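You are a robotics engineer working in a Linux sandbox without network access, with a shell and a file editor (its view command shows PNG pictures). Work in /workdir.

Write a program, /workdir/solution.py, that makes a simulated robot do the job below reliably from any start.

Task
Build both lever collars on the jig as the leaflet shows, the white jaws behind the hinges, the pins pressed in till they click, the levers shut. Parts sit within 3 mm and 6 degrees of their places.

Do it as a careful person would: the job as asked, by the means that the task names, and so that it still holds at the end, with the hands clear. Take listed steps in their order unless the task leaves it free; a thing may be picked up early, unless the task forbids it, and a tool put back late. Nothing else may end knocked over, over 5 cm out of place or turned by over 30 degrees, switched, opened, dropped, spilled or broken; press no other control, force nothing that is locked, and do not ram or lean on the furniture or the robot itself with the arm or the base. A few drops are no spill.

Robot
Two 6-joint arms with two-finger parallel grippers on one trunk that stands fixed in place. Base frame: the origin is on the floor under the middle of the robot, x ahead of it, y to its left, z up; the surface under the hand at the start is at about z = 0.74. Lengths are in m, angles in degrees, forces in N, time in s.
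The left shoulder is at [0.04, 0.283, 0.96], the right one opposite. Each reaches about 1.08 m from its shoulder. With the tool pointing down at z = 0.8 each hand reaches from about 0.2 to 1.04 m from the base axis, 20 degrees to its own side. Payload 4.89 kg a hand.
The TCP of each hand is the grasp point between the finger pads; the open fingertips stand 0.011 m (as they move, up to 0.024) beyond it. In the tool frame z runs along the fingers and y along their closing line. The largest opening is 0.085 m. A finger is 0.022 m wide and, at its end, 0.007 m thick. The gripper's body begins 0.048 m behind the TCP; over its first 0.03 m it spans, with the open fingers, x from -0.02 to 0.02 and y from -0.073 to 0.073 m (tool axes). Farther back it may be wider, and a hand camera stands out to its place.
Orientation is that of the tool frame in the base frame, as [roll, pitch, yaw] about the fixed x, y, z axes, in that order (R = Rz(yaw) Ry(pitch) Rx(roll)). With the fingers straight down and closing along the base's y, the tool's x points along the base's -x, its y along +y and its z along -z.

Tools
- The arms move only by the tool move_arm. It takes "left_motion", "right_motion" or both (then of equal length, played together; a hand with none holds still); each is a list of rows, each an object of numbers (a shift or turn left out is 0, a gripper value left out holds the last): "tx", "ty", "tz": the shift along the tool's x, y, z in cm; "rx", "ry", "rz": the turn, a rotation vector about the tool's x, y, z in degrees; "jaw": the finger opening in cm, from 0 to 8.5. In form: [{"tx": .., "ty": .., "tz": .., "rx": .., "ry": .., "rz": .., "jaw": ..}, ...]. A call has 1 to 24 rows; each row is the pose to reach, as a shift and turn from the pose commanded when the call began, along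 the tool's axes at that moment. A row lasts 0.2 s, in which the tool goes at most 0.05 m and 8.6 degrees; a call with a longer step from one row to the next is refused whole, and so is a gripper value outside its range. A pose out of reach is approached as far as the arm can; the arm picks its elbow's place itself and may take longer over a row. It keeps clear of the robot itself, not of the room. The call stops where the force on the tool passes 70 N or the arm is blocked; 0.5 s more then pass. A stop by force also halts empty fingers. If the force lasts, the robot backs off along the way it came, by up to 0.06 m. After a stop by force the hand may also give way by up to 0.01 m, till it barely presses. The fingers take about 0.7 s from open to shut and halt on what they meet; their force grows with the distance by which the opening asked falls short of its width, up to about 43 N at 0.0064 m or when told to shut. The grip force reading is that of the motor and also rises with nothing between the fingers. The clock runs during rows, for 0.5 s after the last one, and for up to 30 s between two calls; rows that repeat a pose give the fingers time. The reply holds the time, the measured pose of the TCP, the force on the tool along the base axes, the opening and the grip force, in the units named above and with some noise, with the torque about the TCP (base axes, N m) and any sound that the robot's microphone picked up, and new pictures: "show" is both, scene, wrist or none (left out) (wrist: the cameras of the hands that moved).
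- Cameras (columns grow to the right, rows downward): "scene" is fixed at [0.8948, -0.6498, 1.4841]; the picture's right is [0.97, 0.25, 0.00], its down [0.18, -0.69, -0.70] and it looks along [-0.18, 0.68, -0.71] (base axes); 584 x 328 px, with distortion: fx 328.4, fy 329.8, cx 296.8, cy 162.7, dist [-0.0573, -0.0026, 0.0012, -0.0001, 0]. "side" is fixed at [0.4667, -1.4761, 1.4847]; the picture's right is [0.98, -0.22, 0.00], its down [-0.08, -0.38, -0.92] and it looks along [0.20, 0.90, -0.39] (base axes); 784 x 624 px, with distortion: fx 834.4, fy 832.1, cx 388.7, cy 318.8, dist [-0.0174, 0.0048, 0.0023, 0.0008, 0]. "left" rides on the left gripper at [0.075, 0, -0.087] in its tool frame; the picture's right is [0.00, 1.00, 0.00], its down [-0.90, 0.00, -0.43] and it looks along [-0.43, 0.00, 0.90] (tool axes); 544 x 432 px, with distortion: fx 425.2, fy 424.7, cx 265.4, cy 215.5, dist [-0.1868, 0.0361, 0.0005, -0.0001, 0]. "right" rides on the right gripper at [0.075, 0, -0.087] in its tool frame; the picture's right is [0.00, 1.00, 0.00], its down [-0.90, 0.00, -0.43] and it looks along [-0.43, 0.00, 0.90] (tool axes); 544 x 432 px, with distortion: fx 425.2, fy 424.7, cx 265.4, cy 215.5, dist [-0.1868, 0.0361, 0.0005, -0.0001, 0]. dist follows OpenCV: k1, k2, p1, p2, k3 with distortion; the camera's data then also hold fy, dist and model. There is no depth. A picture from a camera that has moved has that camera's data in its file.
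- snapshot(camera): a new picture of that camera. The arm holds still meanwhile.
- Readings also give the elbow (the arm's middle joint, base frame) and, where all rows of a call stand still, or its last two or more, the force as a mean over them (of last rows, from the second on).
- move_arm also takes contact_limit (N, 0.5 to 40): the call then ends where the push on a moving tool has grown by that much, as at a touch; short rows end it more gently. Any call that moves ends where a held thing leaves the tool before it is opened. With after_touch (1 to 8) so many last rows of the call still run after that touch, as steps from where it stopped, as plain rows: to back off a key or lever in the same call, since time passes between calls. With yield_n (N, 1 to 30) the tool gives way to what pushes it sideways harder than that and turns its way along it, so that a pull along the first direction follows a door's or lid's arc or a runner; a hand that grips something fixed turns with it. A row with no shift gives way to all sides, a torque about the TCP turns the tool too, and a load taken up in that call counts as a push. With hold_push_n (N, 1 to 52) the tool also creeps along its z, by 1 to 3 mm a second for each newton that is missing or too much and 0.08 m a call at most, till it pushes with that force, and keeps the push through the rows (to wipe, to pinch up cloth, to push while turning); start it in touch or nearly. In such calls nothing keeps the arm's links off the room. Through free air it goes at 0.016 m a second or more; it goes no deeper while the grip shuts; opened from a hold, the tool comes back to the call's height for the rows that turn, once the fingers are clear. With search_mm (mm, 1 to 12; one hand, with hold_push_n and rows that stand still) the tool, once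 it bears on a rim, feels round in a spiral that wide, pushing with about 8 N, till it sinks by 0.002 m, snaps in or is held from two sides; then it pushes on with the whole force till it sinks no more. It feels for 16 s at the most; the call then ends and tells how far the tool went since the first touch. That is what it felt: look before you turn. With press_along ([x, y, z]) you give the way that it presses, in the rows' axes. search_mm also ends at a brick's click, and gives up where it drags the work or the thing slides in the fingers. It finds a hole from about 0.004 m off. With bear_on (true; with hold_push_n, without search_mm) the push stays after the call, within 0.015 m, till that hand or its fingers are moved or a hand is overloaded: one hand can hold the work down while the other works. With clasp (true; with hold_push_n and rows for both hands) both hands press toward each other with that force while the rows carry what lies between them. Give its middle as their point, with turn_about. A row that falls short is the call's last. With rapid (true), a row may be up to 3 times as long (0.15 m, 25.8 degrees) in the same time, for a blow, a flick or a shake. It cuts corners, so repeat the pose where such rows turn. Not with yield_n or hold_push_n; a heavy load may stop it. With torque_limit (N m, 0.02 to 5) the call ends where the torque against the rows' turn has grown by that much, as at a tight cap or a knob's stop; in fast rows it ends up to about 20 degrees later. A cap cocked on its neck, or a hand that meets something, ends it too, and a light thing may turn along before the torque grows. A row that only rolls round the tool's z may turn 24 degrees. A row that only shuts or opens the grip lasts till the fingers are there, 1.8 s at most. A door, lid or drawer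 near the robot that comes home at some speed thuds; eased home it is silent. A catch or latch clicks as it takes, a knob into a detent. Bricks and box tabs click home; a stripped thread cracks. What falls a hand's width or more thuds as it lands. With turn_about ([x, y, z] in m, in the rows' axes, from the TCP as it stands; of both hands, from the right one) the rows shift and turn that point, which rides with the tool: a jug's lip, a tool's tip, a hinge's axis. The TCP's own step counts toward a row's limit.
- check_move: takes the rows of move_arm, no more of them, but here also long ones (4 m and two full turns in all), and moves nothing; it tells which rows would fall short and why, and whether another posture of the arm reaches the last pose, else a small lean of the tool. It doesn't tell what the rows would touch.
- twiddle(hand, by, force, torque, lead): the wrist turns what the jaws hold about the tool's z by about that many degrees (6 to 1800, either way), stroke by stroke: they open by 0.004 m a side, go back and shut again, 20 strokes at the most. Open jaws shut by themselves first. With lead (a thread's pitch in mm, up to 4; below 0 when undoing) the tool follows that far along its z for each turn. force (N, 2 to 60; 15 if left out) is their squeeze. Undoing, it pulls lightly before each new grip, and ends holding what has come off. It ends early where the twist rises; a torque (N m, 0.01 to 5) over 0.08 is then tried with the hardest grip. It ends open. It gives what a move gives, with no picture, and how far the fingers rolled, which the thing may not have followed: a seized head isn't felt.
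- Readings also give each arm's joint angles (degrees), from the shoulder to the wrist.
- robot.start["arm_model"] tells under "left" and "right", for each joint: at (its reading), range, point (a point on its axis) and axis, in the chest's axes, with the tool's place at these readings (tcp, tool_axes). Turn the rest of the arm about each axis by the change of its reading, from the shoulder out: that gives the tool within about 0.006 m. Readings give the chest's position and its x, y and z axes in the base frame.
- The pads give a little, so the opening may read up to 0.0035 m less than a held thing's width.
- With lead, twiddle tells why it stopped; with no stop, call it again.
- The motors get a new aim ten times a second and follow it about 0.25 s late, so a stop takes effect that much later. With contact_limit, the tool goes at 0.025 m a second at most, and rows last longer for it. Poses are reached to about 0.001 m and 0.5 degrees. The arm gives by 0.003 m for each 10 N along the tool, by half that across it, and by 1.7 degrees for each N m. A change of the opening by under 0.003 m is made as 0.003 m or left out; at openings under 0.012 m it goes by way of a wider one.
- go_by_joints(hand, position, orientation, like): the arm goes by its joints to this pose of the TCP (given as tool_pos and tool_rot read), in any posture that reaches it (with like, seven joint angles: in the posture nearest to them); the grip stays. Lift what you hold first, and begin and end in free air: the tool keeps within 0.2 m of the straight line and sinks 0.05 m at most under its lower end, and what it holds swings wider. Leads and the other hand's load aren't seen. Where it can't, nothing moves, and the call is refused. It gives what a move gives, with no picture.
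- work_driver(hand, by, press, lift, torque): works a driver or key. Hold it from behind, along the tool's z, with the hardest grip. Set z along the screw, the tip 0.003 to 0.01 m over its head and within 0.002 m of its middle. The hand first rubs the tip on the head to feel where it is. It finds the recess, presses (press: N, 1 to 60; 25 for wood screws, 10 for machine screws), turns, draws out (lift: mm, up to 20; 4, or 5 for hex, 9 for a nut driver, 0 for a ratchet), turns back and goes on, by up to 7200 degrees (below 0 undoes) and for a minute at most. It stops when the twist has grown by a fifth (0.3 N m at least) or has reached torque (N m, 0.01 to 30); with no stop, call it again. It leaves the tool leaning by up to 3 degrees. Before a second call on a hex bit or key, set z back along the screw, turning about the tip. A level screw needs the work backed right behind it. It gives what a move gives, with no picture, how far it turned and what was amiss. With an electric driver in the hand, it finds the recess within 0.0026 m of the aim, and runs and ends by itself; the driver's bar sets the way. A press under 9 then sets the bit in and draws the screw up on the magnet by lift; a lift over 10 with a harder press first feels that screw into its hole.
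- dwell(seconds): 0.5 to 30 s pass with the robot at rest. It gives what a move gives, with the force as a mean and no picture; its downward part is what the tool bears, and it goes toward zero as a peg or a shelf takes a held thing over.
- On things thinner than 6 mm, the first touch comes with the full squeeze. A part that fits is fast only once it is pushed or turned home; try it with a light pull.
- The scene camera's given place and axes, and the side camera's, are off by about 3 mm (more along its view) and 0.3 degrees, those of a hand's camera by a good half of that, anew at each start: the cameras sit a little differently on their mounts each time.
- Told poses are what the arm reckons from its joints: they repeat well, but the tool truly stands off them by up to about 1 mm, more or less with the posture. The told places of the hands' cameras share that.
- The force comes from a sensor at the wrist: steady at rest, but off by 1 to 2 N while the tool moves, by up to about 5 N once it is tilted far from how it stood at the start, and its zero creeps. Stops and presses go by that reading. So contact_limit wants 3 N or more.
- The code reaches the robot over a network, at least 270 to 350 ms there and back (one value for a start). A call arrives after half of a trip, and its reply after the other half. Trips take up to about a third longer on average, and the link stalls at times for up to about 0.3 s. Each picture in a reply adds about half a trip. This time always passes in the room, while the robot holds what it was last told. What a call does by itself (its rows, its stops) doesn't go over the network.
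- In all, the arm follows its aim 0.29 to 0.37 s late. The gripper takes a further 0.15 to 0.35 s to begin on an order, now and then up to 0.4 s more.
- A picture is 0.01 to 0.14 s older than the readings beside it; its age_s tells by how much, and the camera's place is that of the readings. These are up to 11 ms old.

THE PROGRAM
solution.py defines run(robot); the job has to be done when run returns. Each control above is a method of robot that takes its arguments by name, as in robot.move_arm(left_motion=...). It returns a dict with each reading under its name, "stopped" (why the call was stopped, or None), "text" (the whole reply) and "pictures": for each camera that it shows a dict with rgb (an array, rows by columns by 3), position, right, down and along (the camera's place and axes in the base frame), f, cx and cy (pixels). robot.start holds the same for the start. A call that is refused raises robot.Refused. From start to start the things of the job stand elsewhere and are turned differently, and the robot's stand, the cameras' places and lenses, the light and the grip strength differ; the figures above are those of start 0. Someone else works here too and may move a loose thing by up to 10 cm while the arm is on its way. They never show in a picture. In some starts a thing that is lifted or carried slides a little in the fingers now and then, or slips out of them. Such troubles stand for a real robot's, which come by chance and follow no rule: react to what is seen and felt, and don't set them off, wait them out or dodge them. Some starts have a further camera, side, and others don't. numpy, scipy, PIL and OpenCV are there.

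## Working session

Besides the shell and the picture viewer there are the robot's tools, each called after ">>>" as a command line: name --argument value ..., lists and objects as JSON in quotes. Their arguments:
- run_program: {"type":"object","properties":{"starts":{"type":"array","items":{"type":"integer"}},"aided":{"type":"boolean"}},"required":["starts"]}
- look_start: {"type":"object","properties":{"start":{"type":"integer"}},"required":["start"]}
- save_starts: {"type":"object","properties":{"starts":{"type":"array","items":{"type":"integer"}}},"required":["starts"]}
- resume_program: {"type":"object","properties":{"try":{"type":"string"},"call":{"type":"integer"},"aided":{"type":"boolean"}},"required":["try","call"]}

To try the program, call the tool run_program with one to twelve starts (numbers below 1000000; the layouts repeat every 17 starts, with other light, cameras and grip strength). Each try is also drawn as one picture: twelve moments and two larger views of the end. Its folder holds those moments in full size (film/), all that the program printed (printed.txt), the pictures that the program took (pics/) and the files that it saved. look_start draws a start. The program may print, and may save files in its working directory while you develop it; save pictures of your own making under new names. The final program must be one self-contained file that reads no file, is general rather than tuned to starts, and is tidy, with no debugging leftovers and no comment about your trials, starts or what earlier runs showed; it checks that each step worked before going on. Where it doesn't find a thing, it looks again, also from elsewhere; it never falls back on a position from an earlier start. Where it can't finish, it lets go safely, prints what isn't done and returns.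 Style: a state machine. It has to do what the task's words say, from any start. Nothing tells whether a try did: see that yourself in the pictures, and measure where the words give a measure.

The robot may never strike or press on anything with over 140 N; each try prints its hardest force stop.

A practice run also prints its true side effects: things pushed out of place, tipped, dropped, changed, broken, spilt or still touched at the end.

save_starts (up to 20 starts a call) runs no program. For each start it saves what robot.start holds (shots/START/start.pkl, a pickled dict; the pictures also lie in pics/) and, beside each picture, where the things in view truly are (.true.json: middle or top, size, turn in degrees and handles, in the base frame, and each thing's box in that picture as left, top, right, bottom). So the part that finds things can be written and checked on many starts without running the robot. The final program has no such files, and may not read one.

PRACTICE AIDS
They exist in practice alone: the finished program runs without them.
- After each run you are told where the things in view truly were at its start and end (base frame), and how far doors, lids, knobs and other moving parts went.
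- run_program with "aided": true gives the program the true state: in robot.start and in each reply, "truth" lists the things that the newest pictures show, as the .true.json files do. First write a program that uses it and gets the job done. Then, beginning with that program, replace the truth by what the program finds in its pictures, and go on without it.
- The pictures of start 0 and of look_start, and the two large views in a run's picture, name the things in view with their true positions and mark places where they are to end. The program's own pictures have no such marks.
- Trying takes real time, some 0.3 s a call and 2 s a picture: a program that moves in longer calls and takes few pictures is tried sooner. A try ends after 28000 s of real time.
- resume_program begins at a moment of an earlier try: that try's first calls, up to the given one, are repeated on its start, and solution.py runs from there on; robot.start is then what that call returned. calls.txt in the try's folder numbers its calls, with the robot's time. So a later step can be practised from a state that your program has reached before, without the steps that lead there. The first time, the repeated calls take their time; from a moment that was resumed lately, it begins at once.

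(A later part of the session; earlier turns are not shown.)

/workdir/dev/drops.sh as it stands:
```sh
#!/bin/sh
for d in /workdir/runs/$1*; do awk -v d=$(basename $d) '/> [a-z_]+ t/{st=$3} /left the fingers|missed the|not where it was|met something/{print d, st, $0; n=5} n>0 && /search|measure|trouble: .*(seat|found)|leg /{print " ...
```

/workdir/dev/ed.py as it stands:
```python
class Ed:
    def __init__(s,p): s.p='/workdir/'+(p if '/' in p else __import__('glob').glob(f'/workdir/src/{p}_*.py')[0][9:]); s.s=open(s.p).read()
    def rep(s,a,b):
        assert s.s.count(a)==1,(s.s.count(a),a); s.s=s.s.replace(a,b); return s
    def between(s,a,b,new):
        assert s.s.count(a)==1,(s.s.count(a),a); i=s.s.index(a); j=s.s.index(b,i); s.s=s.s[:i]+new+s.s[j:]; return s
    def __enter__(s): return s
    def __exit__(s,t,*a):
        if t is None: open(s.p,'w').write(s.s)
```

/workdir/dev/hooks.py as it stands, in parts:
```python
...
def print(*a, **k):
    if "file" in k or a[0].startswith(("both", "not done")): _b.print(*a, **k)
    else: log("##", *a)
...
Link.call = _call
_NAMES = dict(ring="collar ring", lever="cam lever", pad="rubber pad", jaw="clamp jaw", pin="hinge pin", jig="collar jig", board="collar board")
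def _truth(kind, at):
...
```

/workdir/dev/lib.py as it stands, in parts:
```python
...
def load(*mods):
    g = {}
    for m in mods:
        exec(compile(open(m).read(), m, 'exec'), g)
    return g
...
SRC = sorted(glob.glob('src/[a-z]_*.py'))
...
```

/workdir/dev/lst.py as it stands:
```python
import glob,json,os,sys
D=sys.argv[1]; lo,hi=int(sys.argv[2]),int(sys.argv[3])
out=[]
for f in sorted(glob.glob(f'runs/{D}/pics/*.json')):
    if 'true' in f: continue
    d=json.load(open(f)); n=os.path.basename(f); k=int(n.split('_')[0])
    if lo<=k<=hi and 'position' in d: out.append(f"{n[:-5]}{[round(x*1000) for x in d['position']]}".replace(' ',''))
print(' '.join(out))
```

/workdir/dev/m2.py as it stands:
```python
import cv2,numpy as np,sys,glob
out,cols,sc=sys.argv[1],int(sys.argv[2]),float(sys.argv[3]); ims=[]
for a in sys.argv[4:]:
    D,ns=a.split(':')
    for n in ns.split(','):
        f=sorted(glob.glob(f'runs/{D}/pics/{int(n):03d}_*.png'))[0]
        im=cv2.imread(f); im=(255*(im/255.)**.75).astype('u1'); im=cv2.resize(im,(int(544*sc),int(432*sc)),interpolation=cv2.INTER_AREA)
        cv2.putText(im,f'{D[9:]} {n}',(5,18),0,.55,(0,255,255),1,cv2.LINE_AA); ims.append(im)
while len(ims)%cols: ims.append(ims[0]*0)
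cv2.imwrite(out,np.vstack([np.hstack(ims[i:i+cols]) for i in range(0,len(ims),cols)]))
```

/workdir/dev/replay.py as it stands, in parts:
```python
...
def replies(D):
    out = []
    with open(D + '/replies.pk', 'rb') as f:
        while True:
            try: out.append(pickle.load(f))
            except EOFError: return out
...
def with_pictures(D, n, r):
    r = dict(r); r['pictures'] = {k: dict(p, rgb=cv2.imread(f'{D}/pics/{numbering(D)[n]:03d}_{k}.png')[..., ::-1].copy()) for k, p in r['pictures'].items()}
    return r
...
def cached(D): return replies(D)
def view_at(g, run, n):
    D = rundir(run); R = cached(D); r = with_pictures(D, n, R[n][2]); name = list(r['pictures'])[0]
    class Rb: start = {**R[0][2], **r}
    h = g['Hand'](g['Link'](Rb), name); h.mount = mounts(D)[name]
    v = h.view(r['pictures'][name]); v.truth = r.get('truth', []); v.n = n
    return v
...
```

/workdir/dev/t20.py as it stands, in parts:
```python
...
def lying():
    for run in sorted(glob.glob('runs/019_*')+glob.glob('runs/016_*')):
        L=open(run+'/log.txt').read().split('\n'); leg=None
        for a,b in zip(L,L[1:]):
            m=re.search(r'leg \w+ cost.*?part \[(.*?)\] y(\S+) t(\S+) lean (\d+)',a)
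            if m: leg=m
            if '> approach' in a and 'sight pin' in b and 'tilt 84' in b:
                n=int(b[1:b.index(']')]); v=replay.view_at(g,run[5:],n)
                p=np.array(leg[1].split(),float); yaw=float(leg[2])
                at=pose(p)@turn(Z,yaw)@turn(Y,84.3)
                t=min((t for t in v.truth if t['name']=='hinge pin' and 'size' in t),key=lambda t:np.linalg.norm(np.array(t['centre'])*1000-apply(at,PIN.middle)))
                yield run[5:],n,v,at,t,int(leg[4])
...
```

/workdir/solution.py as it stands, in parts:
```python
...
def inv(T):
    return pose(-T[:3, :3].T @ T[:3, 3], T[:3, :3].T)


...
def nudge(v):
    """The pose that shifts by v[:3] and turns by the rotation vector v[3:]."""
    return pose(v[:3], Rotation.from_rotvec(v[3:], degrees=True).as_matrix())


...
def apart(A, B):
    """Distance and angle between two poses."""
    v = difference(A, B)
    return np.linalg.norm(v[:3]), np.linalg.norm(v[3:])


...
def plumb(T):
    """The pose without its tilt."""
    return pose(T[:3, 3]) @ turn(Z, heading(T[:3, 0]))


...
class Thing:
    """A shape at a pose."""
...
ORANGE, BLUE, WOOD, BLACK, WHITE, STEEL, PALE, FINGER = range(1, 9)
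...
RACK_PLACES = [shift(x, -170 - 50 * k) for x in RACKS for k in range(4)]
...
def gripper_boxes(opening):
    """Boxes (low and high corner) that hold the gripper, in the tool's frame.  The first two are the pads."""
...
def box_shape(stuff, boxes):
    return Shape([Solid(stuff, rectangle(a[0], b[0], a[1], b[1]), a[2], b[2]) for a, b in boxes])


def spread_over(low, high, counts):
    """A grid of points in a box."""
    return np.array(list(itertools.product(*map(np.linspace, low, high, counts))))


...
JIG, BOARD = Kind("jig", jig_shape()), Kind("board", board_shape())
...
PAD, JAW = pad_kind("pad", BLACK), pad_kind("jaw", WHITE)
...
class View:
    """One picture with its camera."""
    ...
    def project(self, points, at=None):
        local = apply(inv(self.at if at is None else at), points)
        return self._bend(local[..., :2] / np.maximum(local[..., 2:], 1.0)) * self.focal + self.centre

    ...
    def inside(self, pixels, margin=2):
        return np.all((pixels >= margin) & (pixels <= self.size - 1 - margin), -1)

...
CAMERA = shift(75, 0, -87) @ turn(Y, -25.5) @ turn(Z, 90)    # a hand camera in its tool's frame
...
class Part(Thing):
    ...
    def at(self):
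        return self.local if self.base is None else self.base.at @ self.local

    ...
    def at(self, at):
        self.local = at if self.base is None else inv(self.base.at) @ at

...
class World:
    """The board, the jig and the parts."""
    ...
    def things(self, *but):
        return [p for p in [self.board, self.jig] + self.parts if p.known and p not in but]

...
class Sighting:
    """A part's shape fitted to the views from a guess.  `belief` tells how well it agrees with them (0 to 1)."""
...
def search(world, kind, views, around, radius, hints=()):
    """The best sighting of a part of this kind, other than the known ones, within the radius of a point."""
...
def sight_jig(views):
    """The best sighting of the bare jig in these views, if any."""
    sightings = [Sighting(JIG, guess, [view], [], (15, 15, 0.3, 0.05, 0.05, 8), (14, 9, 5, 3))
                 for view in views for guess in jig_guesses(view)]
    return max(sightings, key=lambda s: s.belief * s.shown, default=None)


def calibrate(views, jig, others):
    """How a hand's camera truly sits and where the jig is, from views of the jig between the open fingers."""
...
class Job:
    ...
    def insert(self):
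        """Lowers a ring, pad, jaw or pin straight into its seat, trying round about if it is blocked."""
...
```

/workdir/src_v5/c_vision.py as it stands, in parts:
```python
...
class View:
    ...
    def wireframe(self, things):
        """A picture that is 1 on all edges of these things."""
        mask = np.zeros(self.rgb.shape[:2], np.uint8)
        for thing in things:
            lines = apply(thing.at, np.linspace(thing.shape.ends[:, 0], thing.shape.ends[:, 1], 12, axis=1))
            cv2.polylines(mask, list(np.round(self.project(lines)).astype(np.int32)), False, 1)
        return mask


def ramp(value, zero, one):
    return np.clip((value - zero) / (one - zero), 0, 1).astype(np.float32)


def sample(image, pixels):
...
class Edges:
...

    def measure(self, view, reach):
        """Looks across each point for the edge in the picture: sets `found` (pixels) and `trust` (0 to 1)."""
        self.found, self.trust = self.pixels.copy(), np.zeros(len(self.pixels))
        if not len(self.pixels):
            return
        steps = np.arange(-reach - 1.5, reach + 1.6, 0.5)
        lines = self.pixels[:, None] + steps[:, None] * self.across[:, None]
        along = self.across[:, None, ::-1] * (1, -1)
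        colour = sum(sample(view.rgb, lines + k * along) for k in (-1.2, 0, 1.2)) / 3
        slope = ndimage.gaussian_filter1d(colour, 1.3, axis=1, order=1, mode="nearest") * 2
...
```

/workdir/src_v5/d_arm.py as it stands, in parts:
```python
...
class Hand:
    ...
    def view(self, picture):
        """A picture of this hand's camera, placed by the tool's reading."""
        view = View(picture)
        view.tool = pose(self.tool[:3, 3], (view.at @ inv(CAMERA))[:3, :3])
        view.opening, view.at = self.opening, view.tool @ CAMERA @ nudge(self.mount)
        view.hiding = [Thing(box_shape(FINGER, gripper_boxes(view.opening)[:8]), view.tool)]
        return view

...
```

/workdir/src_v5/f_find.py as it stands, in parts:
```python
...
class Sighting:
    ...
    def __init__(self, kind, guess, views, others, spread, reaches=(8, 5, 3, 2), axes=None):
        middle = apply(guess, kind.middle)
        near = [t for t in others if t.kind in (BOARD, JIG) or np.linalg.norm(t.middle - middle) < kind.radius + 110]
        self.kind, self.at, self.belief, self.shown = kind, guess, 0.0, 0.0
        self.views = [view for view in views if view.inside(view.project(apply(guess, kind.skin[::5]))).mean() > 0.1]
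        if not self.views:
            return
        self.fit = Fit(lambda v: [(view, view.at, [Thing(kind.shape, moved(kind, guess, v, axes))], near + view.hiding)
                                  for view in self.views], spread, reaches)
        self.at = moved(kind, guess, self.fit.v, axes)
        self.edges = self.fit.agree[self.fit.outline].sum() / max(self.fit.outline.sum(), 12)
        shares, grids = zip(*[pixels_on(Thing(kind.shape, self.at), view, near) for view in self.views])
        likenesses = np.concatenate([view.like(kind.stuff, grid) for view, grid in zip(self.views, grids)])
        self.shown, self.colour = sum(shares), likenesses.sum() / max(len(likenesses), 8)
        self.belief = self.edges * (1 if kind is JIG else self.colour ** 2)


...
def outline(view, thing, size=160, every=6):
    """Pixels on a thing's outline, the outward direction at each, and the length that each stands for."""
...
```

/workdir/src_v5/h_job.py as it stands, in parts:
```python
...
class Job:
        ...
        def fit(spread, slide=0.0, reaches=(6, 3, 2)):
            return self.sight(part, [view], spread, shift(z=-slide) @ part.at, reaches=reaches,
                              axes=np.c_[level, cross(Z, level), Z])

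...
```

View /workdir/v/b.png

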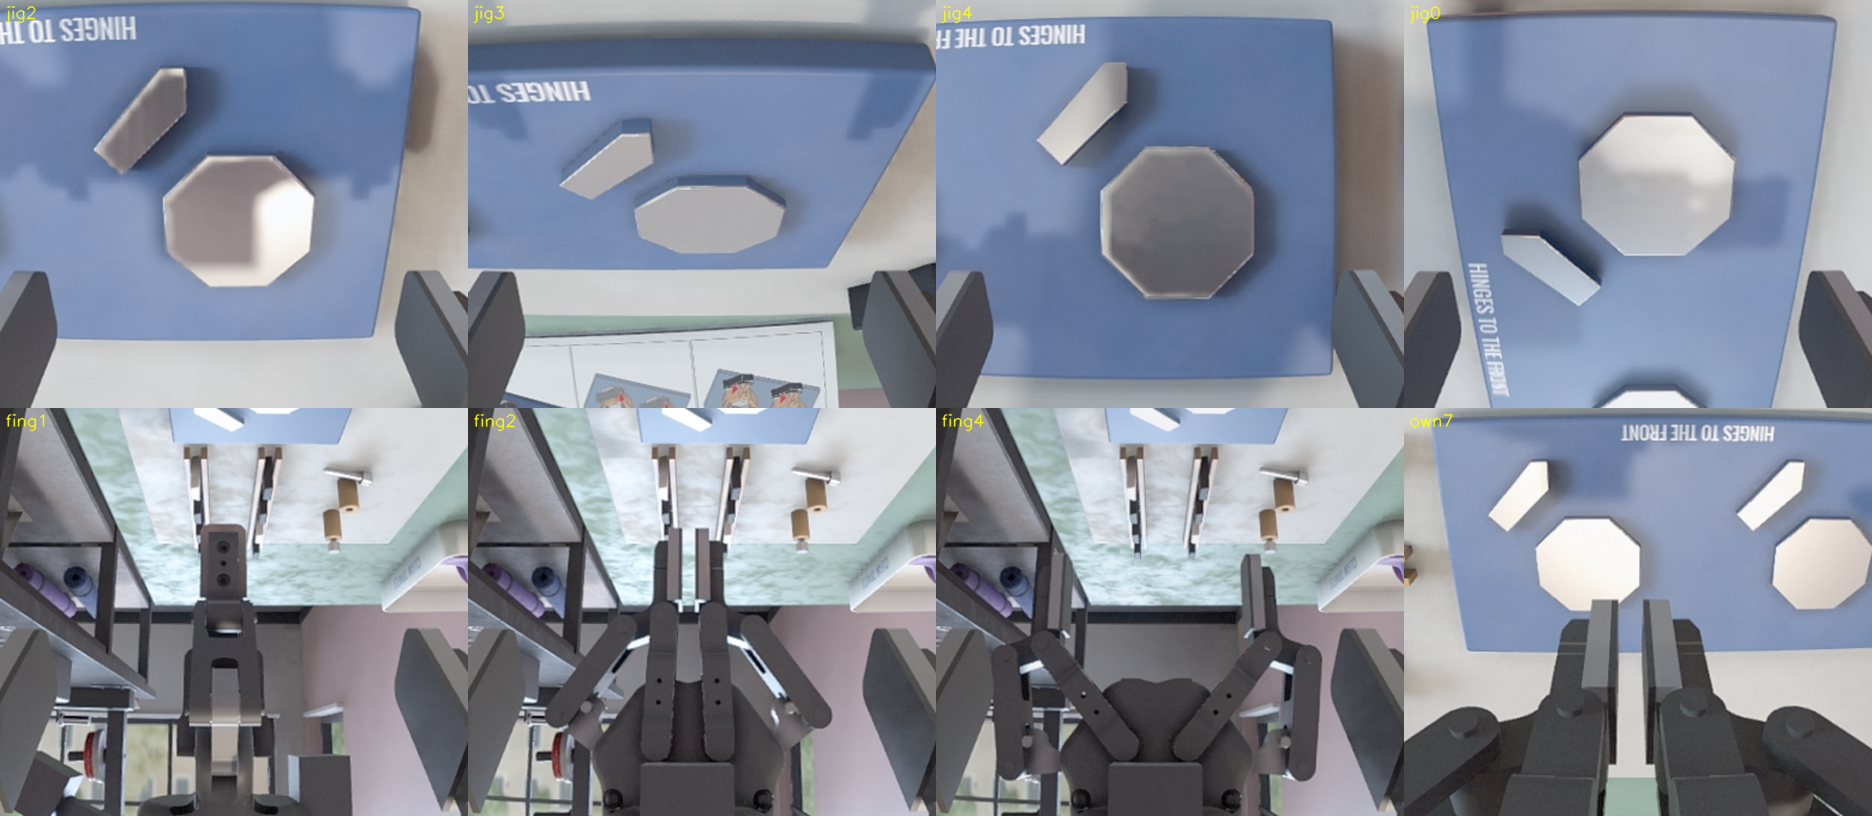

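```bash
cd /workdir; python3 dev/lst.py 022_start109 25 45; python3 dev/m2.py v/b2.png 5 0.65 022_start105:323,331,337,341,350,353,355,365,368,371,379,385,389,398,403 022_start109:325,329,334,336,340 && echo ok
```

```text
025_left[720,53,961] 028_left[716,-102,936] 032_left[838,112,937] 035_left[874,291,1049] 038_left[640,127,1008] 040_left[728,278,1049] 043_left[723,515,1009]
ok
```

View /workdir/v/b2.png

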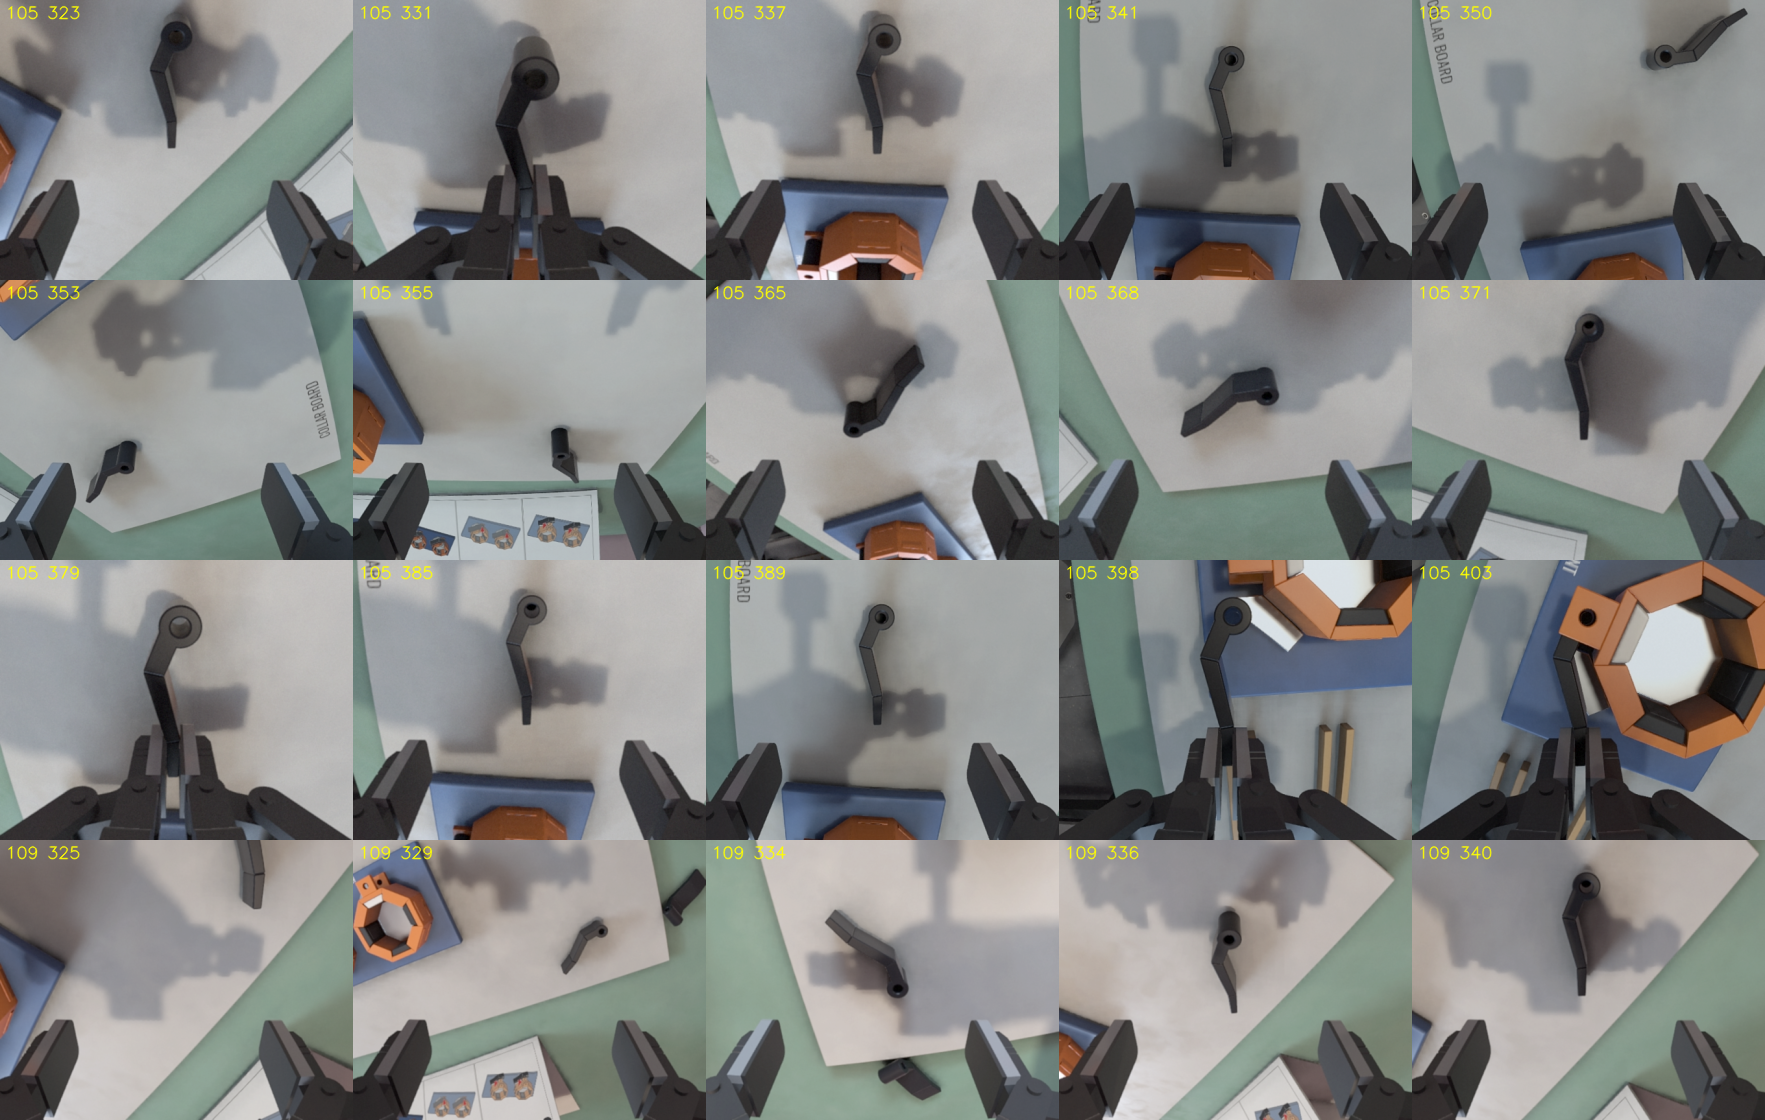

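```bash
cd /workdir; ls dev; ls v/held | head -80; cat dev/grab.py; nproc; free -g | head -2
```

```text
appr.py
base0.py
build.sh
cal1.py
cal2.py
cal3.py
cal4.py
col.py
col107.py
debug.py
drops.sh
e1.py
e2.py
e3.py
e4.py
e5.py
e6.py
e7.py
ed.py
grab.py
hooks.py
layouts.py
lib.py
lst.py
m2.py
mont.py
pics.py
pk.py
rect.py
replay.py
rp.py
shapes0.py
slides.py
sum.sh
t1.py
t10.py
t11.py
t12.py
t13.py
t14.py
t15.py
t16.py
t17.py
t18.py
t19.py
t2.py
t20.py
t21.py
t3.py
t4.py
t5.py
t6.py
t7.py
t8.py
t9.py
tail.py
x_paths.py
yaws.py
015_start35.pk
015_start35.search
015_start38.pk
015_start38.search
015_start44.pk
015_start44.search
015_start47.pk
015_start47.search
016_start53.pk
016_start53.search
016_start56.pk
016_start56.search
016_start57.pk
016_start57.search
016_start58.pk
016_start58.search
016_start59.pk
016_start59.search
016_start60.pk
016_start60.search
016_start62.pk
016_start62.search
016_start63.pk
016_start63.search
016_start65.pk
016_start65.search
016_start66.pk
016_start66.search
016_start67.pk
016_start67.search
019_start72.pk
019_start72.search
019_start74.pk
019_start74.search
019_start75.pk
019_start75.search
019_start77.pk
019_start77.search
019_start79.pk
019_start79.search
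019_start83.pk
019_start83.search
log
"""grab.py run : replays a run with its own solution and pickles the state at each refresh_held"""
import sys, os; os.environ['OMP_NUM_THREADS']=os.environ['OPENBLAS_NUM_THREADS']='1'
sys.path.insert(0,'dev')
import replay, pickle, cv2; cv2.setNumThreads(1)
run=sys.argv[1]; D=replay.rundir(run); os.makedirs(f'v/replay/{run}',exist_ok=True)
g={'_OUT':f'v/replay/{run}'}; exec(compile(open(D+'/solution.py').read(),'s','exec'),g)
out=[]; J=g['Job']; f=J.refresh_held
def rh(self,view):
    p=self.held
    out.append(dict(run=run,n=g['_N'][0],kind=p.kind.name,at=p.at,tool=self.hand.tool,picked=self.picked_at,grip=p.kind.grips.index(self.leg.grip),via=self.leg.via is not None,seat=self.step.seat,
        others=[(t.kind.name,t.at) for t in self.world.things(p)]))
    return f(self,view)
J.refresh_held=rh
H=g['Hand']; v0=H.view
def view(self,p):
    v=v0(self,p); v.n=g['_N'][0]; return v
H.view=view
s0=g['search']; found=[]
def search(world,kind,views,around,radius,*hints):
    s=s0(world,kind,views,around,radius,*hints)
    found.append(dict(run=run,ns=[v.n for v in views],kind=kind.name,around=around,radius=radius,hints=hints[0] if hints else (),jig=world.jig.at,board=world.board.at,
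        parts=[(t.kind.name,t.at,t.known,bool(t.base)) for t in world.parts],result=s and (s.at,s.belief)))
    return s
g['search']=search
try: J(replay.Robot(D,10**6)).run()
except BaseException as e: print(run,repr(e)[:80])
pickle.dump(out,open(f'v/held/{run}.pk','wb')); pickle.dump(found,open(f'v/held/{run}.search','wb')); print(run,len(out),len(found))
2
               total        used        free      shared  buff/cache   available
Mem:               3           0           3           0           0           3
```

```bash
cd /workdir; cat > dev/light.py <<'E'
import sys,os; os.environ['OMP_NUM_THREADS']='1'; sys.path.insert(0,'dev')
from replay import *
g={}; exec(open('solution.py').read(),g)
pads=[];shad=[];first=True
for D in sorted(glob.glob('runs/019_*')+glob.glob('runs/021_*')+glob.glob('runs/016_*'))[int(sys.argv[1])::2]:
    R=replies(D); board=None
    for n,(c,a,r) in enumerate(R):
        for t in r.get('truth',[]):
            if t['name']=='collar board' and 'size' in t: board=np.array(t['centre'])*1000
        if not n or not r['pictures']: continue
        T=r.get('truth',[])
        lying=[t for t in T if t['name']=='rubber pad' and 'size' in t and 70<t.get('tilt',0)<110 and t['centre'][2]<0.772]
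        if not lying and n%4: continue
        name=list(r['pictures'])[0]; v=g['View'](with_pictures(D,n,r)['pictures'][name]); L=v.balanced.mean(-1)
        for t in lying:
            p=v.project(np.array(t['centre'])*1000+(0,0,3))
            if v.inside(p,10):
                x,y=p.astype(int); pads.append((D[5:],n,round(float(np.median(L[y-4:y+5,x-4:x+5])),2)))
        if board is not None and n%4==0:
            P=g['spread_over']((-120,140,6),(120,340,6),(50,50,1))+board
            keep=np.ones(len(P),bool)
            px=v.project(P); keep&=v.inside(px,5)&(px[:,1]<230)&((P-v.at[:3,3])@v.at[:3,2]>30)
            if any(t['name'] in('cam lever','collar ring') and t['centre'][1]*1000>board[1]+110 for t in T if 'centre' in t): 
                for t in T:
                    if t['name'] in('cam lever','collar ring') and 'centre' in t:
                        q=v.project(np.array(t['centre'])*1000); d=np.linalg.norm(np.array(t['centre'])*1000-v.at[:3,3])
                        keep&=np.linalg.norm(px-q,axis=1)>62*425/d
            if keep.sum()>300:
                x,y=px[keep].astype(int).T; shad.append((D[5:],n,round(float(np.percentile(L[y,x],3)),2)))
pickle.dump((pads,shad),open(f'v/light{sys.argv[1]}.pk','wb'))
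E
(python3 dev/light.py 0 & python3 dev/light.py 1; wait) 2>&1 | tail; python3 - <<'E'
import pickle,numpy as np
pads=[];shad=[]
for k in (0,1):
    a,b=pickle.load(open(f'/workdir/v/light{k}.pk','rb')); pads+=a; shad+=b
print(len(pads),sorted(pads,key=lambda p:-p[2])[:30])
print(len(shad),np.percentile([s[2] for s in shad],[0,1,5,25,50]),sorted(shad,key=lambda p:p[2])[:15])
E
```

```text
0 []
125 [0.12   0.2172 0.372  0.62   0.75  ] [('019_start75', 472, 0.12), ('021_start96', 368, 0.21), ('016_start58', 488, 0.24), ('016_start66', 424, 0.24), ('019_start79', 400, 0.25), ('021_start95', 420, 0.27), ('021_start101', 340, 0.37), ('021_start86', 24, 0.38), ('019_start81', 24, 0.42), ('021_start92', 24, 0.42), ('021_start98', 24, 0.42), ('016_start58', 24, 0.43), ('019_start75', 24, 0.43), ('019_start74', 48, 0.47), ('016_start58', 412, 0.48)]
```

```bash
cd /workdir; cat > dev/t22.py <<'E'
import sys,json,glob; sys.path.insert(0,'dev')
import numpy as np, cv2
np.set_printoptions(precision=1,suppress=True)
g={}; exec(open('solution.py').read(),g); globals().update(g)
def V(run,n,mount=np.zeros(6)):
    f=glob.glob(f'runs/{run}/pics/{n:03d}_*.json')[0]
    p=json.load(open(f)); p['rgb']=cv2.imread(f[:-4]+'png')[...,::-1]
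    v=View(p); v.tool=v.at@inv(CAMERA); v.opening=85.3; v.at=v.at@nudge(mount)
    v.hiding=[Thing(box_shape(FINGER,gripper_boxes(v.opening)[:8]),v.tool)]
    return v
R='022_start107'
jig=sight_jig([V(R,5)]).at
mount,jig,score=calibrate([V(R,n) for n in (7,10,14)],plumb(jig),[])
w=World(jig); print(mount,score,jig[:3,3])
b=Sighting(BOARD,w.board.at,[V(R,n,mount) for n in (17,20)],[w.jig],(5,5,.2,.02,.02,2)); w.board.at=plumb(b.at)
s=search(w,PAD,[V(R,n,mount) for n in (299,301,303)],np.array([750,-395,744.]),25); print(s.at[:3,3],s.belief,s.edges,s.colour)
sp=(2,2,.3,.2,.2,4)
for n in (305,321,338,353,369):
    t=Sighting(PAD,s.at,[V(R,n,mount)],w.things(),sp,(10,6,3,2)); print(n,round(t.belief,2),round(t.edges,2),round(t.colour,2),np.array(apart(t.at,s.at)))
for n in (291,294,265):
  for k in (2,3,6,7):
    for kind in (PAD,JAW):
      t=Sighting(kind,w.board.at@RACK_PLACES[k],[V(R,n,mount)],w.things(),sp,(10,6,3,2))
      if t.views: print('rack',n,k,kind.name,round(t.belief,2),round(t.edges,2),round(t.colour,2))
E
python3 dev/t22.py
```

```text
[ 0.7  1.  -2.5 -0.2 -0.  -0.1] 0.7207909371595976 [826.6 -22.4 766.6]
[ 747.3 -417.   743.6] 0.7480923406382584 0.8067422314300802 0.96296436
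305 0.19 0.72 0.51 [0.9 0.2]
321 0.15 0.73 0.45 [0.9 0. ]
338 0.21 0.74 0.53 [0.9 0. ]
353 0.22 0.73 0.55 [1.  0.2]
369 0.25 0.72 0.59 [1.1 0.1]
rack 291 2 pad 0.0 0.44 0.11
rack 291 2 jaw 0.35 0.45 0.89
rack 291 3 pad 0.0 0.44 0.04
rack 291 3 jaw 0.43 0.49 0.94
rack 291 6 pad 0.0 0.04 0.16
rack 291 6 jaw 0.01 0.07 0.37
rack 291 7 pad 0.0 0.07 0.16
rack 291 7 jaw 0.01 0.09 0.37
rack 294 2 pad 0.0 0.54 0.04
rack 294 2 jaw 0.5 0.63 0.89
rack 294 3 pad 0.03 0.35 0.3
rack 294 3 jaw 0.39 0.54 0.85
rack 294 6 pad 0.0 0.11 0.13
rack 294 6 jaw 0.01 0.08 0.39
rack 294 7 pad 0.01 0.38 0.15
rack 294 7 jaw 0.02 0.11 0.4
rack 265 2 pad 0.0 0.13 0.1
rack 265 2 jaw 0.01 0.1 0.39
rack 265 3 pad 0.76 0.88 0.93
rack 265 3 jaw 0.0 0.86 0.04
rack 265 6 pad 0.01 0.44 0.13
rack 265 6 jaw 0.37 0.47 0.88
rack 265 7 pad 0.47 0.5 0.97
rack 265 7 jaw 0.0 0.49 0.03
```

```bash
cd /workdir; cat > dev/meas.py <<'E'
import glob,re,numpy as np,collections
S=collections.defaultdict(list)
for f in sorted(glob.glob('runs/0*/log.txt')):
    if int(f.split('/')[1][:3])<19: continue
    state=None; grp=[]
    for l in open(f):
        m=re.search(r'\] > (\w+)',l)
        if m: state=m[1]
        m=re.search(r'\[(\d+)\] +sight (\w+)(\*?) b([\d.]+) e([\d.]+) c([\d.]+)',l)
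        if m: S[(state,m[2]+m[3])].append((f.split('/')[1],int(m[1]),float(m[4]),float(m[5]),float(m[6])))
for k,v in sorted(S.items()):
    best={}
    for r in v:
        if r[2]>=best.get(r[:2],(0,0,-1))[2]: best[r[:2]]=r
    a=np.array([r[2:] for r in best.values()])
    print(k,len(a),'b',np.percentile(a[:,0],[0,3,15,50]).round(2),'e',np.percentile(a[:,1],[0,3,50]).round(2),'c',np.percentile(a[:,2],[0,3,50]).round(2))
E
python3 dev/meas.py
```

```text
('align', 'jig') 33 b [0.63 0.65 0.66 0.68] e [0.63 0.65 0.68] c [0.5  0.57 0.65]
('align', 'lever*') 2 b [0.69 0.69 0.69 0.7 ] e [0.75 0.75 0.78] c [0.93 0.93 0.94]
('align', 'ring') 31 b [0.63 0.72 0.74 0.79] e [0.81 0.82 0.86] c [0.88 0.91 0.95]
('align', 'ring*') 1 b [0.76 0.76 0.76 0.76] e [0.79 0.79 0.79] c [0.98 0.98 0.98]
('approach', 'jaw') 48 b [0.63 0.66 0.71 0.75] e [0.82 0.83 0.91] c [0.85 0.86 0.91]
('approach', 'lever') 76 b [0.41 0.42 0.5  0.59] e [0.51 0.52 0.7 ] c [0.69 0.7  0.92]
('approach', 'pad') 147 b [0.31 0.35 0.38 0.48] e [0.37 0.42 0.52] c [0.83 0.85 0.95]
('approach', 'pin') 66 b [0.36 0.37 0.5  0.69] e [0.36 0.37 0.7 ] c [0.87 0.98 1.  ]
('approach', 'ring') 52 b [0.   0.36 0.76 0.79] e [0.01 0.4  0.88] c [0.01 0.52 0.96]
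('check', 'jig') 387 b [0.3  0.49 0.74 0.84] e [0.3  0.49 0.84] c [0.   0.41 0.72]
('check', 'lever') 98 b [0.56 0.62 0.67 0.72] e [0.65 0.66 0.78] c [0.88 0.92 0.97]
('check', 'pin') 48 b [0.28 0.39 0.45 0.5 ] e [0.49 0.53 0.69] c [0.68 0.81 0.84]
('check', 'ring') 387 b [0.55 0.62 0.69 0.76] e [0.69 0.77 0.85] c [0.82 0.85 0.95]
('check_again', 'jig') 4 b [0.63 0.64 0.67 0.72] e [0.63 0.64 0.72] c [0.6  0.6  0.69]
('check_again', 'lever') 1 b [0.62 0.62 0.62 0.62] e [0.76 0.76 0.76] c [0.9 0.9 0.9]
('check_again', 'ring') 4 b [0.74 0.74 0.75 0.76] e [0.81 0.81 0.82] c [0.96 0.96 0.96]
('insert', 'jaw*') 48 b [0.64 0.64 0.77 0.84] e [0.69 0.72 0.91] c [0.9  0.92 0.97]
('insert', 'jig') 306 b [0.42 0.56 0.78 0.88] e [0.42 0.56 0.88] c [0.   0.34 0.73]
('insert', 'pad*') 150 b [0.4  0.46 0.59 0.73] e [0.45 0.54 0.77] c [0.92 0.94 0.97]
('insert', 'pin*') 60 b [0.22 0.26 0.31 0.42] e [0.36 0.46 0.69] c [0.65 0.65 0.84]
('insert', 'ring') 258 b [0.54 0.65 0.69 0.75] e [0.63 0.71 0.81] c [0.81 0.92 0.96]
('insert', 'ring*') 48 b [0.64 0.67 0.79 0.84] e [0.69 0.73 0.88] c [0.93 0.95 0.98]
('inspect', 'jig') 50 b [0.65 0.67 0.71 0.77] e [0.65 0.67 0.77] c [0.54 0.57 0.7 ]
('inspect', 'lever') 50 b [0.38 0.42 0.46 0.52] e [0.5  0.52 0.67] c [0.82 0.83 0.89]
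('inspect', 'pin') 50 b [0.24 0.25 0.28 0.32] e [0.42 0.43 0.58] c [0.68 0.69 0.74]
('inspect', 'ring') 50 b [0.64 0.66 0.69 0.73] e [0.68 0.74 0.82] c [0.92 0.92 0.95]
('set_down', 'lever') 22 b [0.31 0.39 0.48 0.72] e [0.48 0.54 0.83] c [0.68 0.78 0.96]
('set_down', 'lever*') 22 b [0.53 0.54 0.55 0.66] e [0.61 0.62 0.79] c [0.79 0.82 0.93]
('set_down', 'pin') 14 b [0.32 0.37 0.46 0.61] e [0.32 0.37 0.62] c [0.97 0.98 1.  ]
('set_down', 'pin*') 14 b [0.24 0.24 0.36 0.5 ] e [0.42 0.43 0.68] c [0.75 0.75 0.86]
('shut', 'jig') 48 b [0.33 0.4  0.51 0.62] e [0.33 0.4  0.62] c [0.52 0.64 0.78]
('shut', 'lever') 48 b [0.56 0.62 0.72 0.8 ] e [0.8  0.8  0.87] c [0.82 0.84 0.96]
('shut', 'ring') 48 b [0.71 0.73 0.78 0.82] e [0.85 0.88 0.92] c [0.88 0.9  0.95]
('slide_in', 'jig') 96 b [0.5  0.53 0.62 0.7 ] e [0.5  0.53 0.7 ] c [0.07 0.12 0.57]
('slide_in', 'lever*') 48 b [0.46 0.51 0.53 0.6 ] e [0.63 0.64 0.76] c [0.77 0.8  0.89]
('slide_in', 'ring') 96 b [0.55 0.62 0.69 0.76] e [0.65 0.73 0.84] c [0.87 0.88 0.96]
('survey', 'board') 25 b [0.41 0.41 0.45 0.51] e [0.57 0.57 0.64] c [0.84 0.84 0.89]
```

```bash
cd /workdir
dev/drops.sh 021 2>/dev/null | grep -E "left the|==" | head -30; dev/drops.sh 019 2>/dev/null | grep -E "left the" | head; grep -A16 mounts runs/021_start85/log.txt | cut -c1-150
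cat > dev/t23.py <<'E'
import sys,os,re; os.environ['OMP_NUM_THREADS']=os.environ['OPENBLAS_NUM_THREADS']='1'; sys.path.insert(0,'dev')
from replay import *
cv2.setNumThreads(1)
g={}
for m in SRC: exec(compile(open(m).read(),m,'exec'),g)
G=type('G',(),g)
out=[]
for D in sorted(glob.glob('runs/021_*')+glob.glob('runs/019_*'))[int(sys.argv[1])::2]:
    log=open(D+'/log.txt').read(); run=D[5:]
    if 'mounts' not in log: continue
    def P(name):
        m=re.search(name+r' True \[(.*?)\] y(\S+)',log); return g['pose'](np.array(m[1].split(),float))@g['turn'](g['Z'],float(m[2]))
    w=g['World'](P('jig')); w.board.at=P('board'); R=cached(D)
    for n,(c,a,r) in enumerate(R):
        if not n or 'right' not in r['pictures'] or r['right_grip_width']<0.08: continue
        if r['right_tool_pos'][1]*1000>w.board.at[1,3]-110: continue
        v=view_at(g,run,n); T=[t for t in v.truth if t['name'] in('rubber pad','clamp jaw') and 'size' in t]
        state=[]
        for at in g['RACK_PLACES']:
            at=w.board.at@at; m=g['apply'](at,g['PAD'].middle)
            t=[t for t in T if np.linalg.norm(np.array(t['centre'])*1000-m)<8]
            state.append((at,t[0]['name'][-3:] if t else 'none',v.inside(v.project(m),45) and v.project(m)[1]<290))
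        for k,(at,what,seen) in enumerate(state):
            if not seen or what=='pad': continue
            others=w.things()+[g['Part'](g['PAD'] if x=='pad' else g['JAW'],b) for j,(b,x,_) in enumerate(state) if j!=k and x!='none']
            s=g['Sighting'](g['JAW'],at,[v],others,(2,2,.3,.2,.2,4),(10,6,3,2))
            if s.views: out.append((run,n,k,what,s.belief,s.edges,s.colour,s.shown))
pickle.dump(out,open(f'v/t23_{sys.argv[1]}.pk','wb'))
E
cat > dev/t23s.py <<'E'
import pickle,numpy as np
R=[r for k in (0,1) for r in pickle.load(open(f'/workdir/v/t23_{k}.pk','rb'))]
for w in ('jaw','none'):
    b=np.array([r[4] for r in R if r[3]==w]); print(w,len(b),np.percentile(b,[0,1,5,25,50,75,90,95,99,100]).round(2),'>.25:',(b>.25).mean().round(3))
print([(r[0],r[1],r[2],round(r[4],2),round(r[7],2)) for r in sorted((r for r in R if r[3]=='none'),key=lambda r:-r[4])[:10]])
print([(r[0],r[1],r[2],round(r[4],2),round(r[7],2)) for r in sorted((r for r in R if r[3]=='jaw'),key=lambda r:r[4])[:10]])
E
time (python3 dev/t23.py 0 & python3 dev/t23.py 1; wait) 2>&1 | tail; python3 dev/t23s.py
```

```text
021_start86 insert [60] ## trouble: the ring has left the fingers
021_start86 insert [144] ## trouble: the pad has left the fingers
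021_start86 slide_in [337] ## trouble: the lever has left the fingers
021_start89 insert [375] ## trouble: the pin has left the fingers
021_start91 insert [277] ## trouble: the pad has left the fingers
021_start91 insert [297] ## trouble: the pad has left the fingers
021_start91 slide_in [361] ## trouble: the lever has left the fingers
021_start99 set_down [269] ## trouble: the lever has left the fingers
019_start79 set_down [349] ## trouble: the pin has left the fingers
019_start84 insert [345] ## trouble: the pin has left the fingers
019_start84 insert [445] ## trouble: the pin has left the fingers
[32]   mounts [-0.556 -2.339 -1.311  0.053  0.036  0.08 ] [ 0.582  0.114  0.689 -0.007  0.017 -0.07 ]
[32]    jig True [826.9 -20.  766.1] y-0.0 t0.0
[32]    board True [865.3 -20.  751.5] y0.1 t0.0
[32]    jaw True [ 778.9 -189.7  751.5] y-0.5 t0.0
[32]    pad True [ 778.6 -239.7  751.5] y0.4 t0.0
[32]    pad True [ 778.7 -289.7  751.4] y0.3 t0.0
[32]    pad True [ 778.7 -340.   751.5] y0.6 t0.0
[32]    pad True [ 839.  -189.5  751.6] y-0.1 t0.0
[32]    pad True [ 839.1 -240.   751.6] y0.2 t0.0
[32]    jaw True [ 839.3 -289.9  751.5] y-0.6 t0.0
[32]    pad True [ 839.3 -340.1  751.5] y0.4 t0.0
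[32]    pin True [ 915.2 -219.6  751.6] y0.1 t0.0
[32]    pin True [ 916.  -289.8  751.5] y0.1 t0.0
[32]    ring True [749.4 307.  751.8] y128.0 t0.0
[32]    ring True [804.6 169.9 752. ] y180.0 t0.0
[32]    lever True [920.2 284.9 751.3] y180.0 t0.0
[32]    lever True [936.8 184.7 751.7] y71.4 t0.0
jaw 216 [0.   0.06 0.4  0.54 0.67 0.77 0.85 0.89 0.95 0.98] >.25: 0.981
none 484 [0.   0.   0.   0.02 0.05 0.17 0.24 0.29 0.44 0.55] >.25: 0.085
[('019_start79', 352, 7, np.float64(0.55), np.float64(0.99)), ('019_start79', 362, 5, np.float64(0.52), np.float64(1.0)), ('019_start79', 343, 5, np.float64(0.5), np.float64(1.0)), ('019_start79', 352, 5, np.float64(0.47), np.float64(1.0)), ('019_start79', 362, 6, np.float64(0.45), np.float64(1.0)), ('019_start77', 316, 5, np.float64(0.44), np.float64(0.97)), ('021_start92', 352, 5, np.float64(0.43), np.float64(0.99)), ('021_start96', 338, 5, np.float64(0.43), np.float64(1.0)), ('019_start68', 155, 4, np.float64(0.42), np.float64(1.0)), ('019_start79', 352, 6, np.float64(0.42), np.float64(1.0))]
[('019_start83', 41, 0, np.float64(0.0), np.float64(0.0)), ('021_start97', 36, 0, np.float64(0.03), np.float64(0.02)), ('021_start100', 42, 0, np.float64(0.06), np.float64(0.02)), ('021_start101', 57, 6, np.float64(0.08), np.float64(0.13)), ('019_start84', 62, 6, np.float64(0.28), np.float64(0.5)), ('019_start78', 61, 6, np.float64(0.32), np.float64(0.32)), ('019_start72', 47, 6, np.float64(0.32), np.float64(0.84)), ('021_start100', 47, 6, np.float64(0.33), np.float64(0.88)), ('019_start74', 59, 6, np.float64(0.38), np.float64(0.86)), ('019_start75', 85, 6, np.float64(0.39), np.float64(0.96))]
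real	0m15.666s
user	0m27.731s
sys	0m0.579s
```

```bash
cd /workdir; python3 - <<'E'
import sys; sys.path.insert(0,'/workdir/dev')
from ed import Ed
with Ed('f') as e:
    e.rep("""        self.kind, self.at, self.belief, self.shown = kind, guess, 0.0, 0.0
""","""        self.kind, self.at, self.belief, self.edges, self.shown = kind, guess, 0.0, 0.0, 0.0
""")
    e.rep("""        self.edges = self.fit.agree[self.fit.outline].sum() / max(self.fit.outline.sum(), 12)
""","""        telling = self.fit.outline
        if kind is JAW:    # it is as pale as the board, so the edges of the board and its racks prove nothing
            board = [t for t in near if t.kind is BOARD]
            telling = telling & ~np.concatenate([self.views[k].on_edges(board, e.found) for k, _, e in self.fit.edges])
        self.edges = self.fit.agree[telling].sum() / max(telling.sum(), 12)
""")
with Ed('c') as e:
    e.rep("""            cv2.polylines(mask, list(np.round(self.project(lines)).astype(np.int32)), False, 1)
        return mask
""","""            cv2.polylines(mask, list(np.round(self.project(lines)).astype(np.int32)), False, 1)
        return mask

    def on_edges(self, things, pixels):
        \"\"\"Which of these pixels lie close to an edge of these things.\"\"\"
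        x, y = np.clip(np.round(pixels), 0, self.size - 1).astype(int).T
        return cv2.dilate(self.wireframe(things), np.ones((5, 5), np.uint8))[y, x] > 0
""")
E
time (python3 dev/t23.py 0 & python3 dev/t23.py 1; wait) 2>&1 | tail; python3 dev/t23s.py | sed 's/np.float64//g'
```

```text
jaw 216 [0.   0.   0.   0.2  0.46 0.67 0.78 0.81 0.87 0.92] >.25: 0.694
none 484 [0.   0.   0.   0.   0.01 0.02 0.04 0.06 0.14 0.26] >.25: 0.002
[('021_start85', 144, 4, (0.26), (1.0)), ('019_start68', 155, 4, (0.25), (1.0)), ('021_start91', 284, 2, (0.2), (0.98)), ('021_start91', 311, 3, (0.19), (1.0)), ('019_start83', 258, 2, (0.14), (1.0)), ('021_start91', 304, 2, (0.14), (0.97)), ('019_start73', 338, 4, (0.12), (1.0)), ('021_start101', 366, 5, (0.12), (1.0)), ('019_start68', 181, 0, (0.1), (1.0)), ('021_start101', 263, 2, (0.09), (1.0))]
[('019_start83', 15, 0, (0.0), (0.85)), ('019_start83', 41, 0, (0.0), (0.0)), ('021_start100', 13, 6, (0.0), (0.95)), ('021_start100', 42, 0, (0.0), (0.02)), ('019_start72', 13, 6, (0.0), (0.94)), ('019_start74', 13, 6, (0.0), (0.95)), ('019_start77', 15, 6, (0.0), (0.94)), ('019_start79', 13, 6, (0.0), (0.93)), ('021_start91', 13, 6, (0.0), (0.95)), ('021_start97', 36, 0, (0.0), (0.02))]
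real	0m15.119s
user	0m26.676s
sys	0m0.466s
```

```bash
cd /workdir; python3 - <<'E'
import sys; sys.path.insert(0,'/workdir/dev')
from ed import Ed
with Ed('f') as e:
    e.rep("self.views[k].on_edges(board, e.found) for k, _, e","e.shared(self.views[k], board) for k, _, e")
with Ed('c') as e:
    e.rep("""
    def on_edges(self, things, pixels):
        \"\"\"Which of these pixels lie close to an edge of these things.\"\"\"
        x, y = np.clip(np.round(pixels), 0, self.size - 1).astype(int).T
        return cv2.dilate(self.wireframe(things), np.ones((5, 5), np.uint8))[y, x] > 0
""","")
    e.rep("""    def measure(self, view, reach):
""","""    def shared(self, view, things):
        \"\"\"Which of the points were found on a line along which an edge of these things runs.\"\"\"
        lines = self.found + np.arange(-30, 31, 5)[:, None, None] * self.across[:, ::-1] * (1, -1)
        x, y = np.clip(np.round(lines), 0, view.size - 1).astype(int).T
        return cv2.dilate(view.wireframe(things), np.ones((5, 5), np.uint8))[y, x].mean(1) > 0.8

    def measure(self, view, reach):
""")
E
time (python3 dev/t23.py 0 & python3 dev/t23.py 1; wait) 2>&1 | tail; python3 dev/t23s.py | sed 's/np.float64//g'
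```

```text
jaw 216 [0.   0.06 0.32 0.47 0.63 0.77 0.82 0.88 0.98 0.98] >.25: 0.972
none 484 [0.   0.   0.   0.01 0.01 0.04 0.07 0.12 0.21 0.4 ] >.25: 0.008
[('019_start79', 352, 7, (0.4), (0.99)), ('019_start68', 155, 4, (0.33), (1.0)), ('021_start86', 149, 0, (0.28), (0.93)), ('021_start85', 144, 4, (0.28), (1.0)), ('021_start91', 309, 7, (0.23), (0.9)), ('019_start68', 181, 0, (0.21), (1.0)), ('019_start83', 258, 2, (0.19), (1.0)), ('021_start91', 311, 3, (0.18), (1.0)), ('019_start73', 157, 4, (0.17), (1.0)), ('021_start98', 353, 4, (0.16), (0.97))]
[('019_start83', 41, 0, (0.0), (0.0)), ('021_start97', 36, 0, (0.03), (0.02)), ('021_start100', 42, 0, (0.06), (0.02)), ('021_start101', 57, 6, (0.08), (0.13)), ('019_start81', 14, 6, (0.21), (1.0)), ('019_start84', 62, 6, (0.25), (0.5)), ('021_start85', 13, 6, (0.26), (1.0)), ('021_start97', 13, 6, (0.3), (0.93)), ('019_start78', 61, 6, (0.32), (0.32)), ('021_start101', 13, 6, (0.32), (0.95))]
real	0m16.805s
user	0m30.369s
sys	0m0.486s
```

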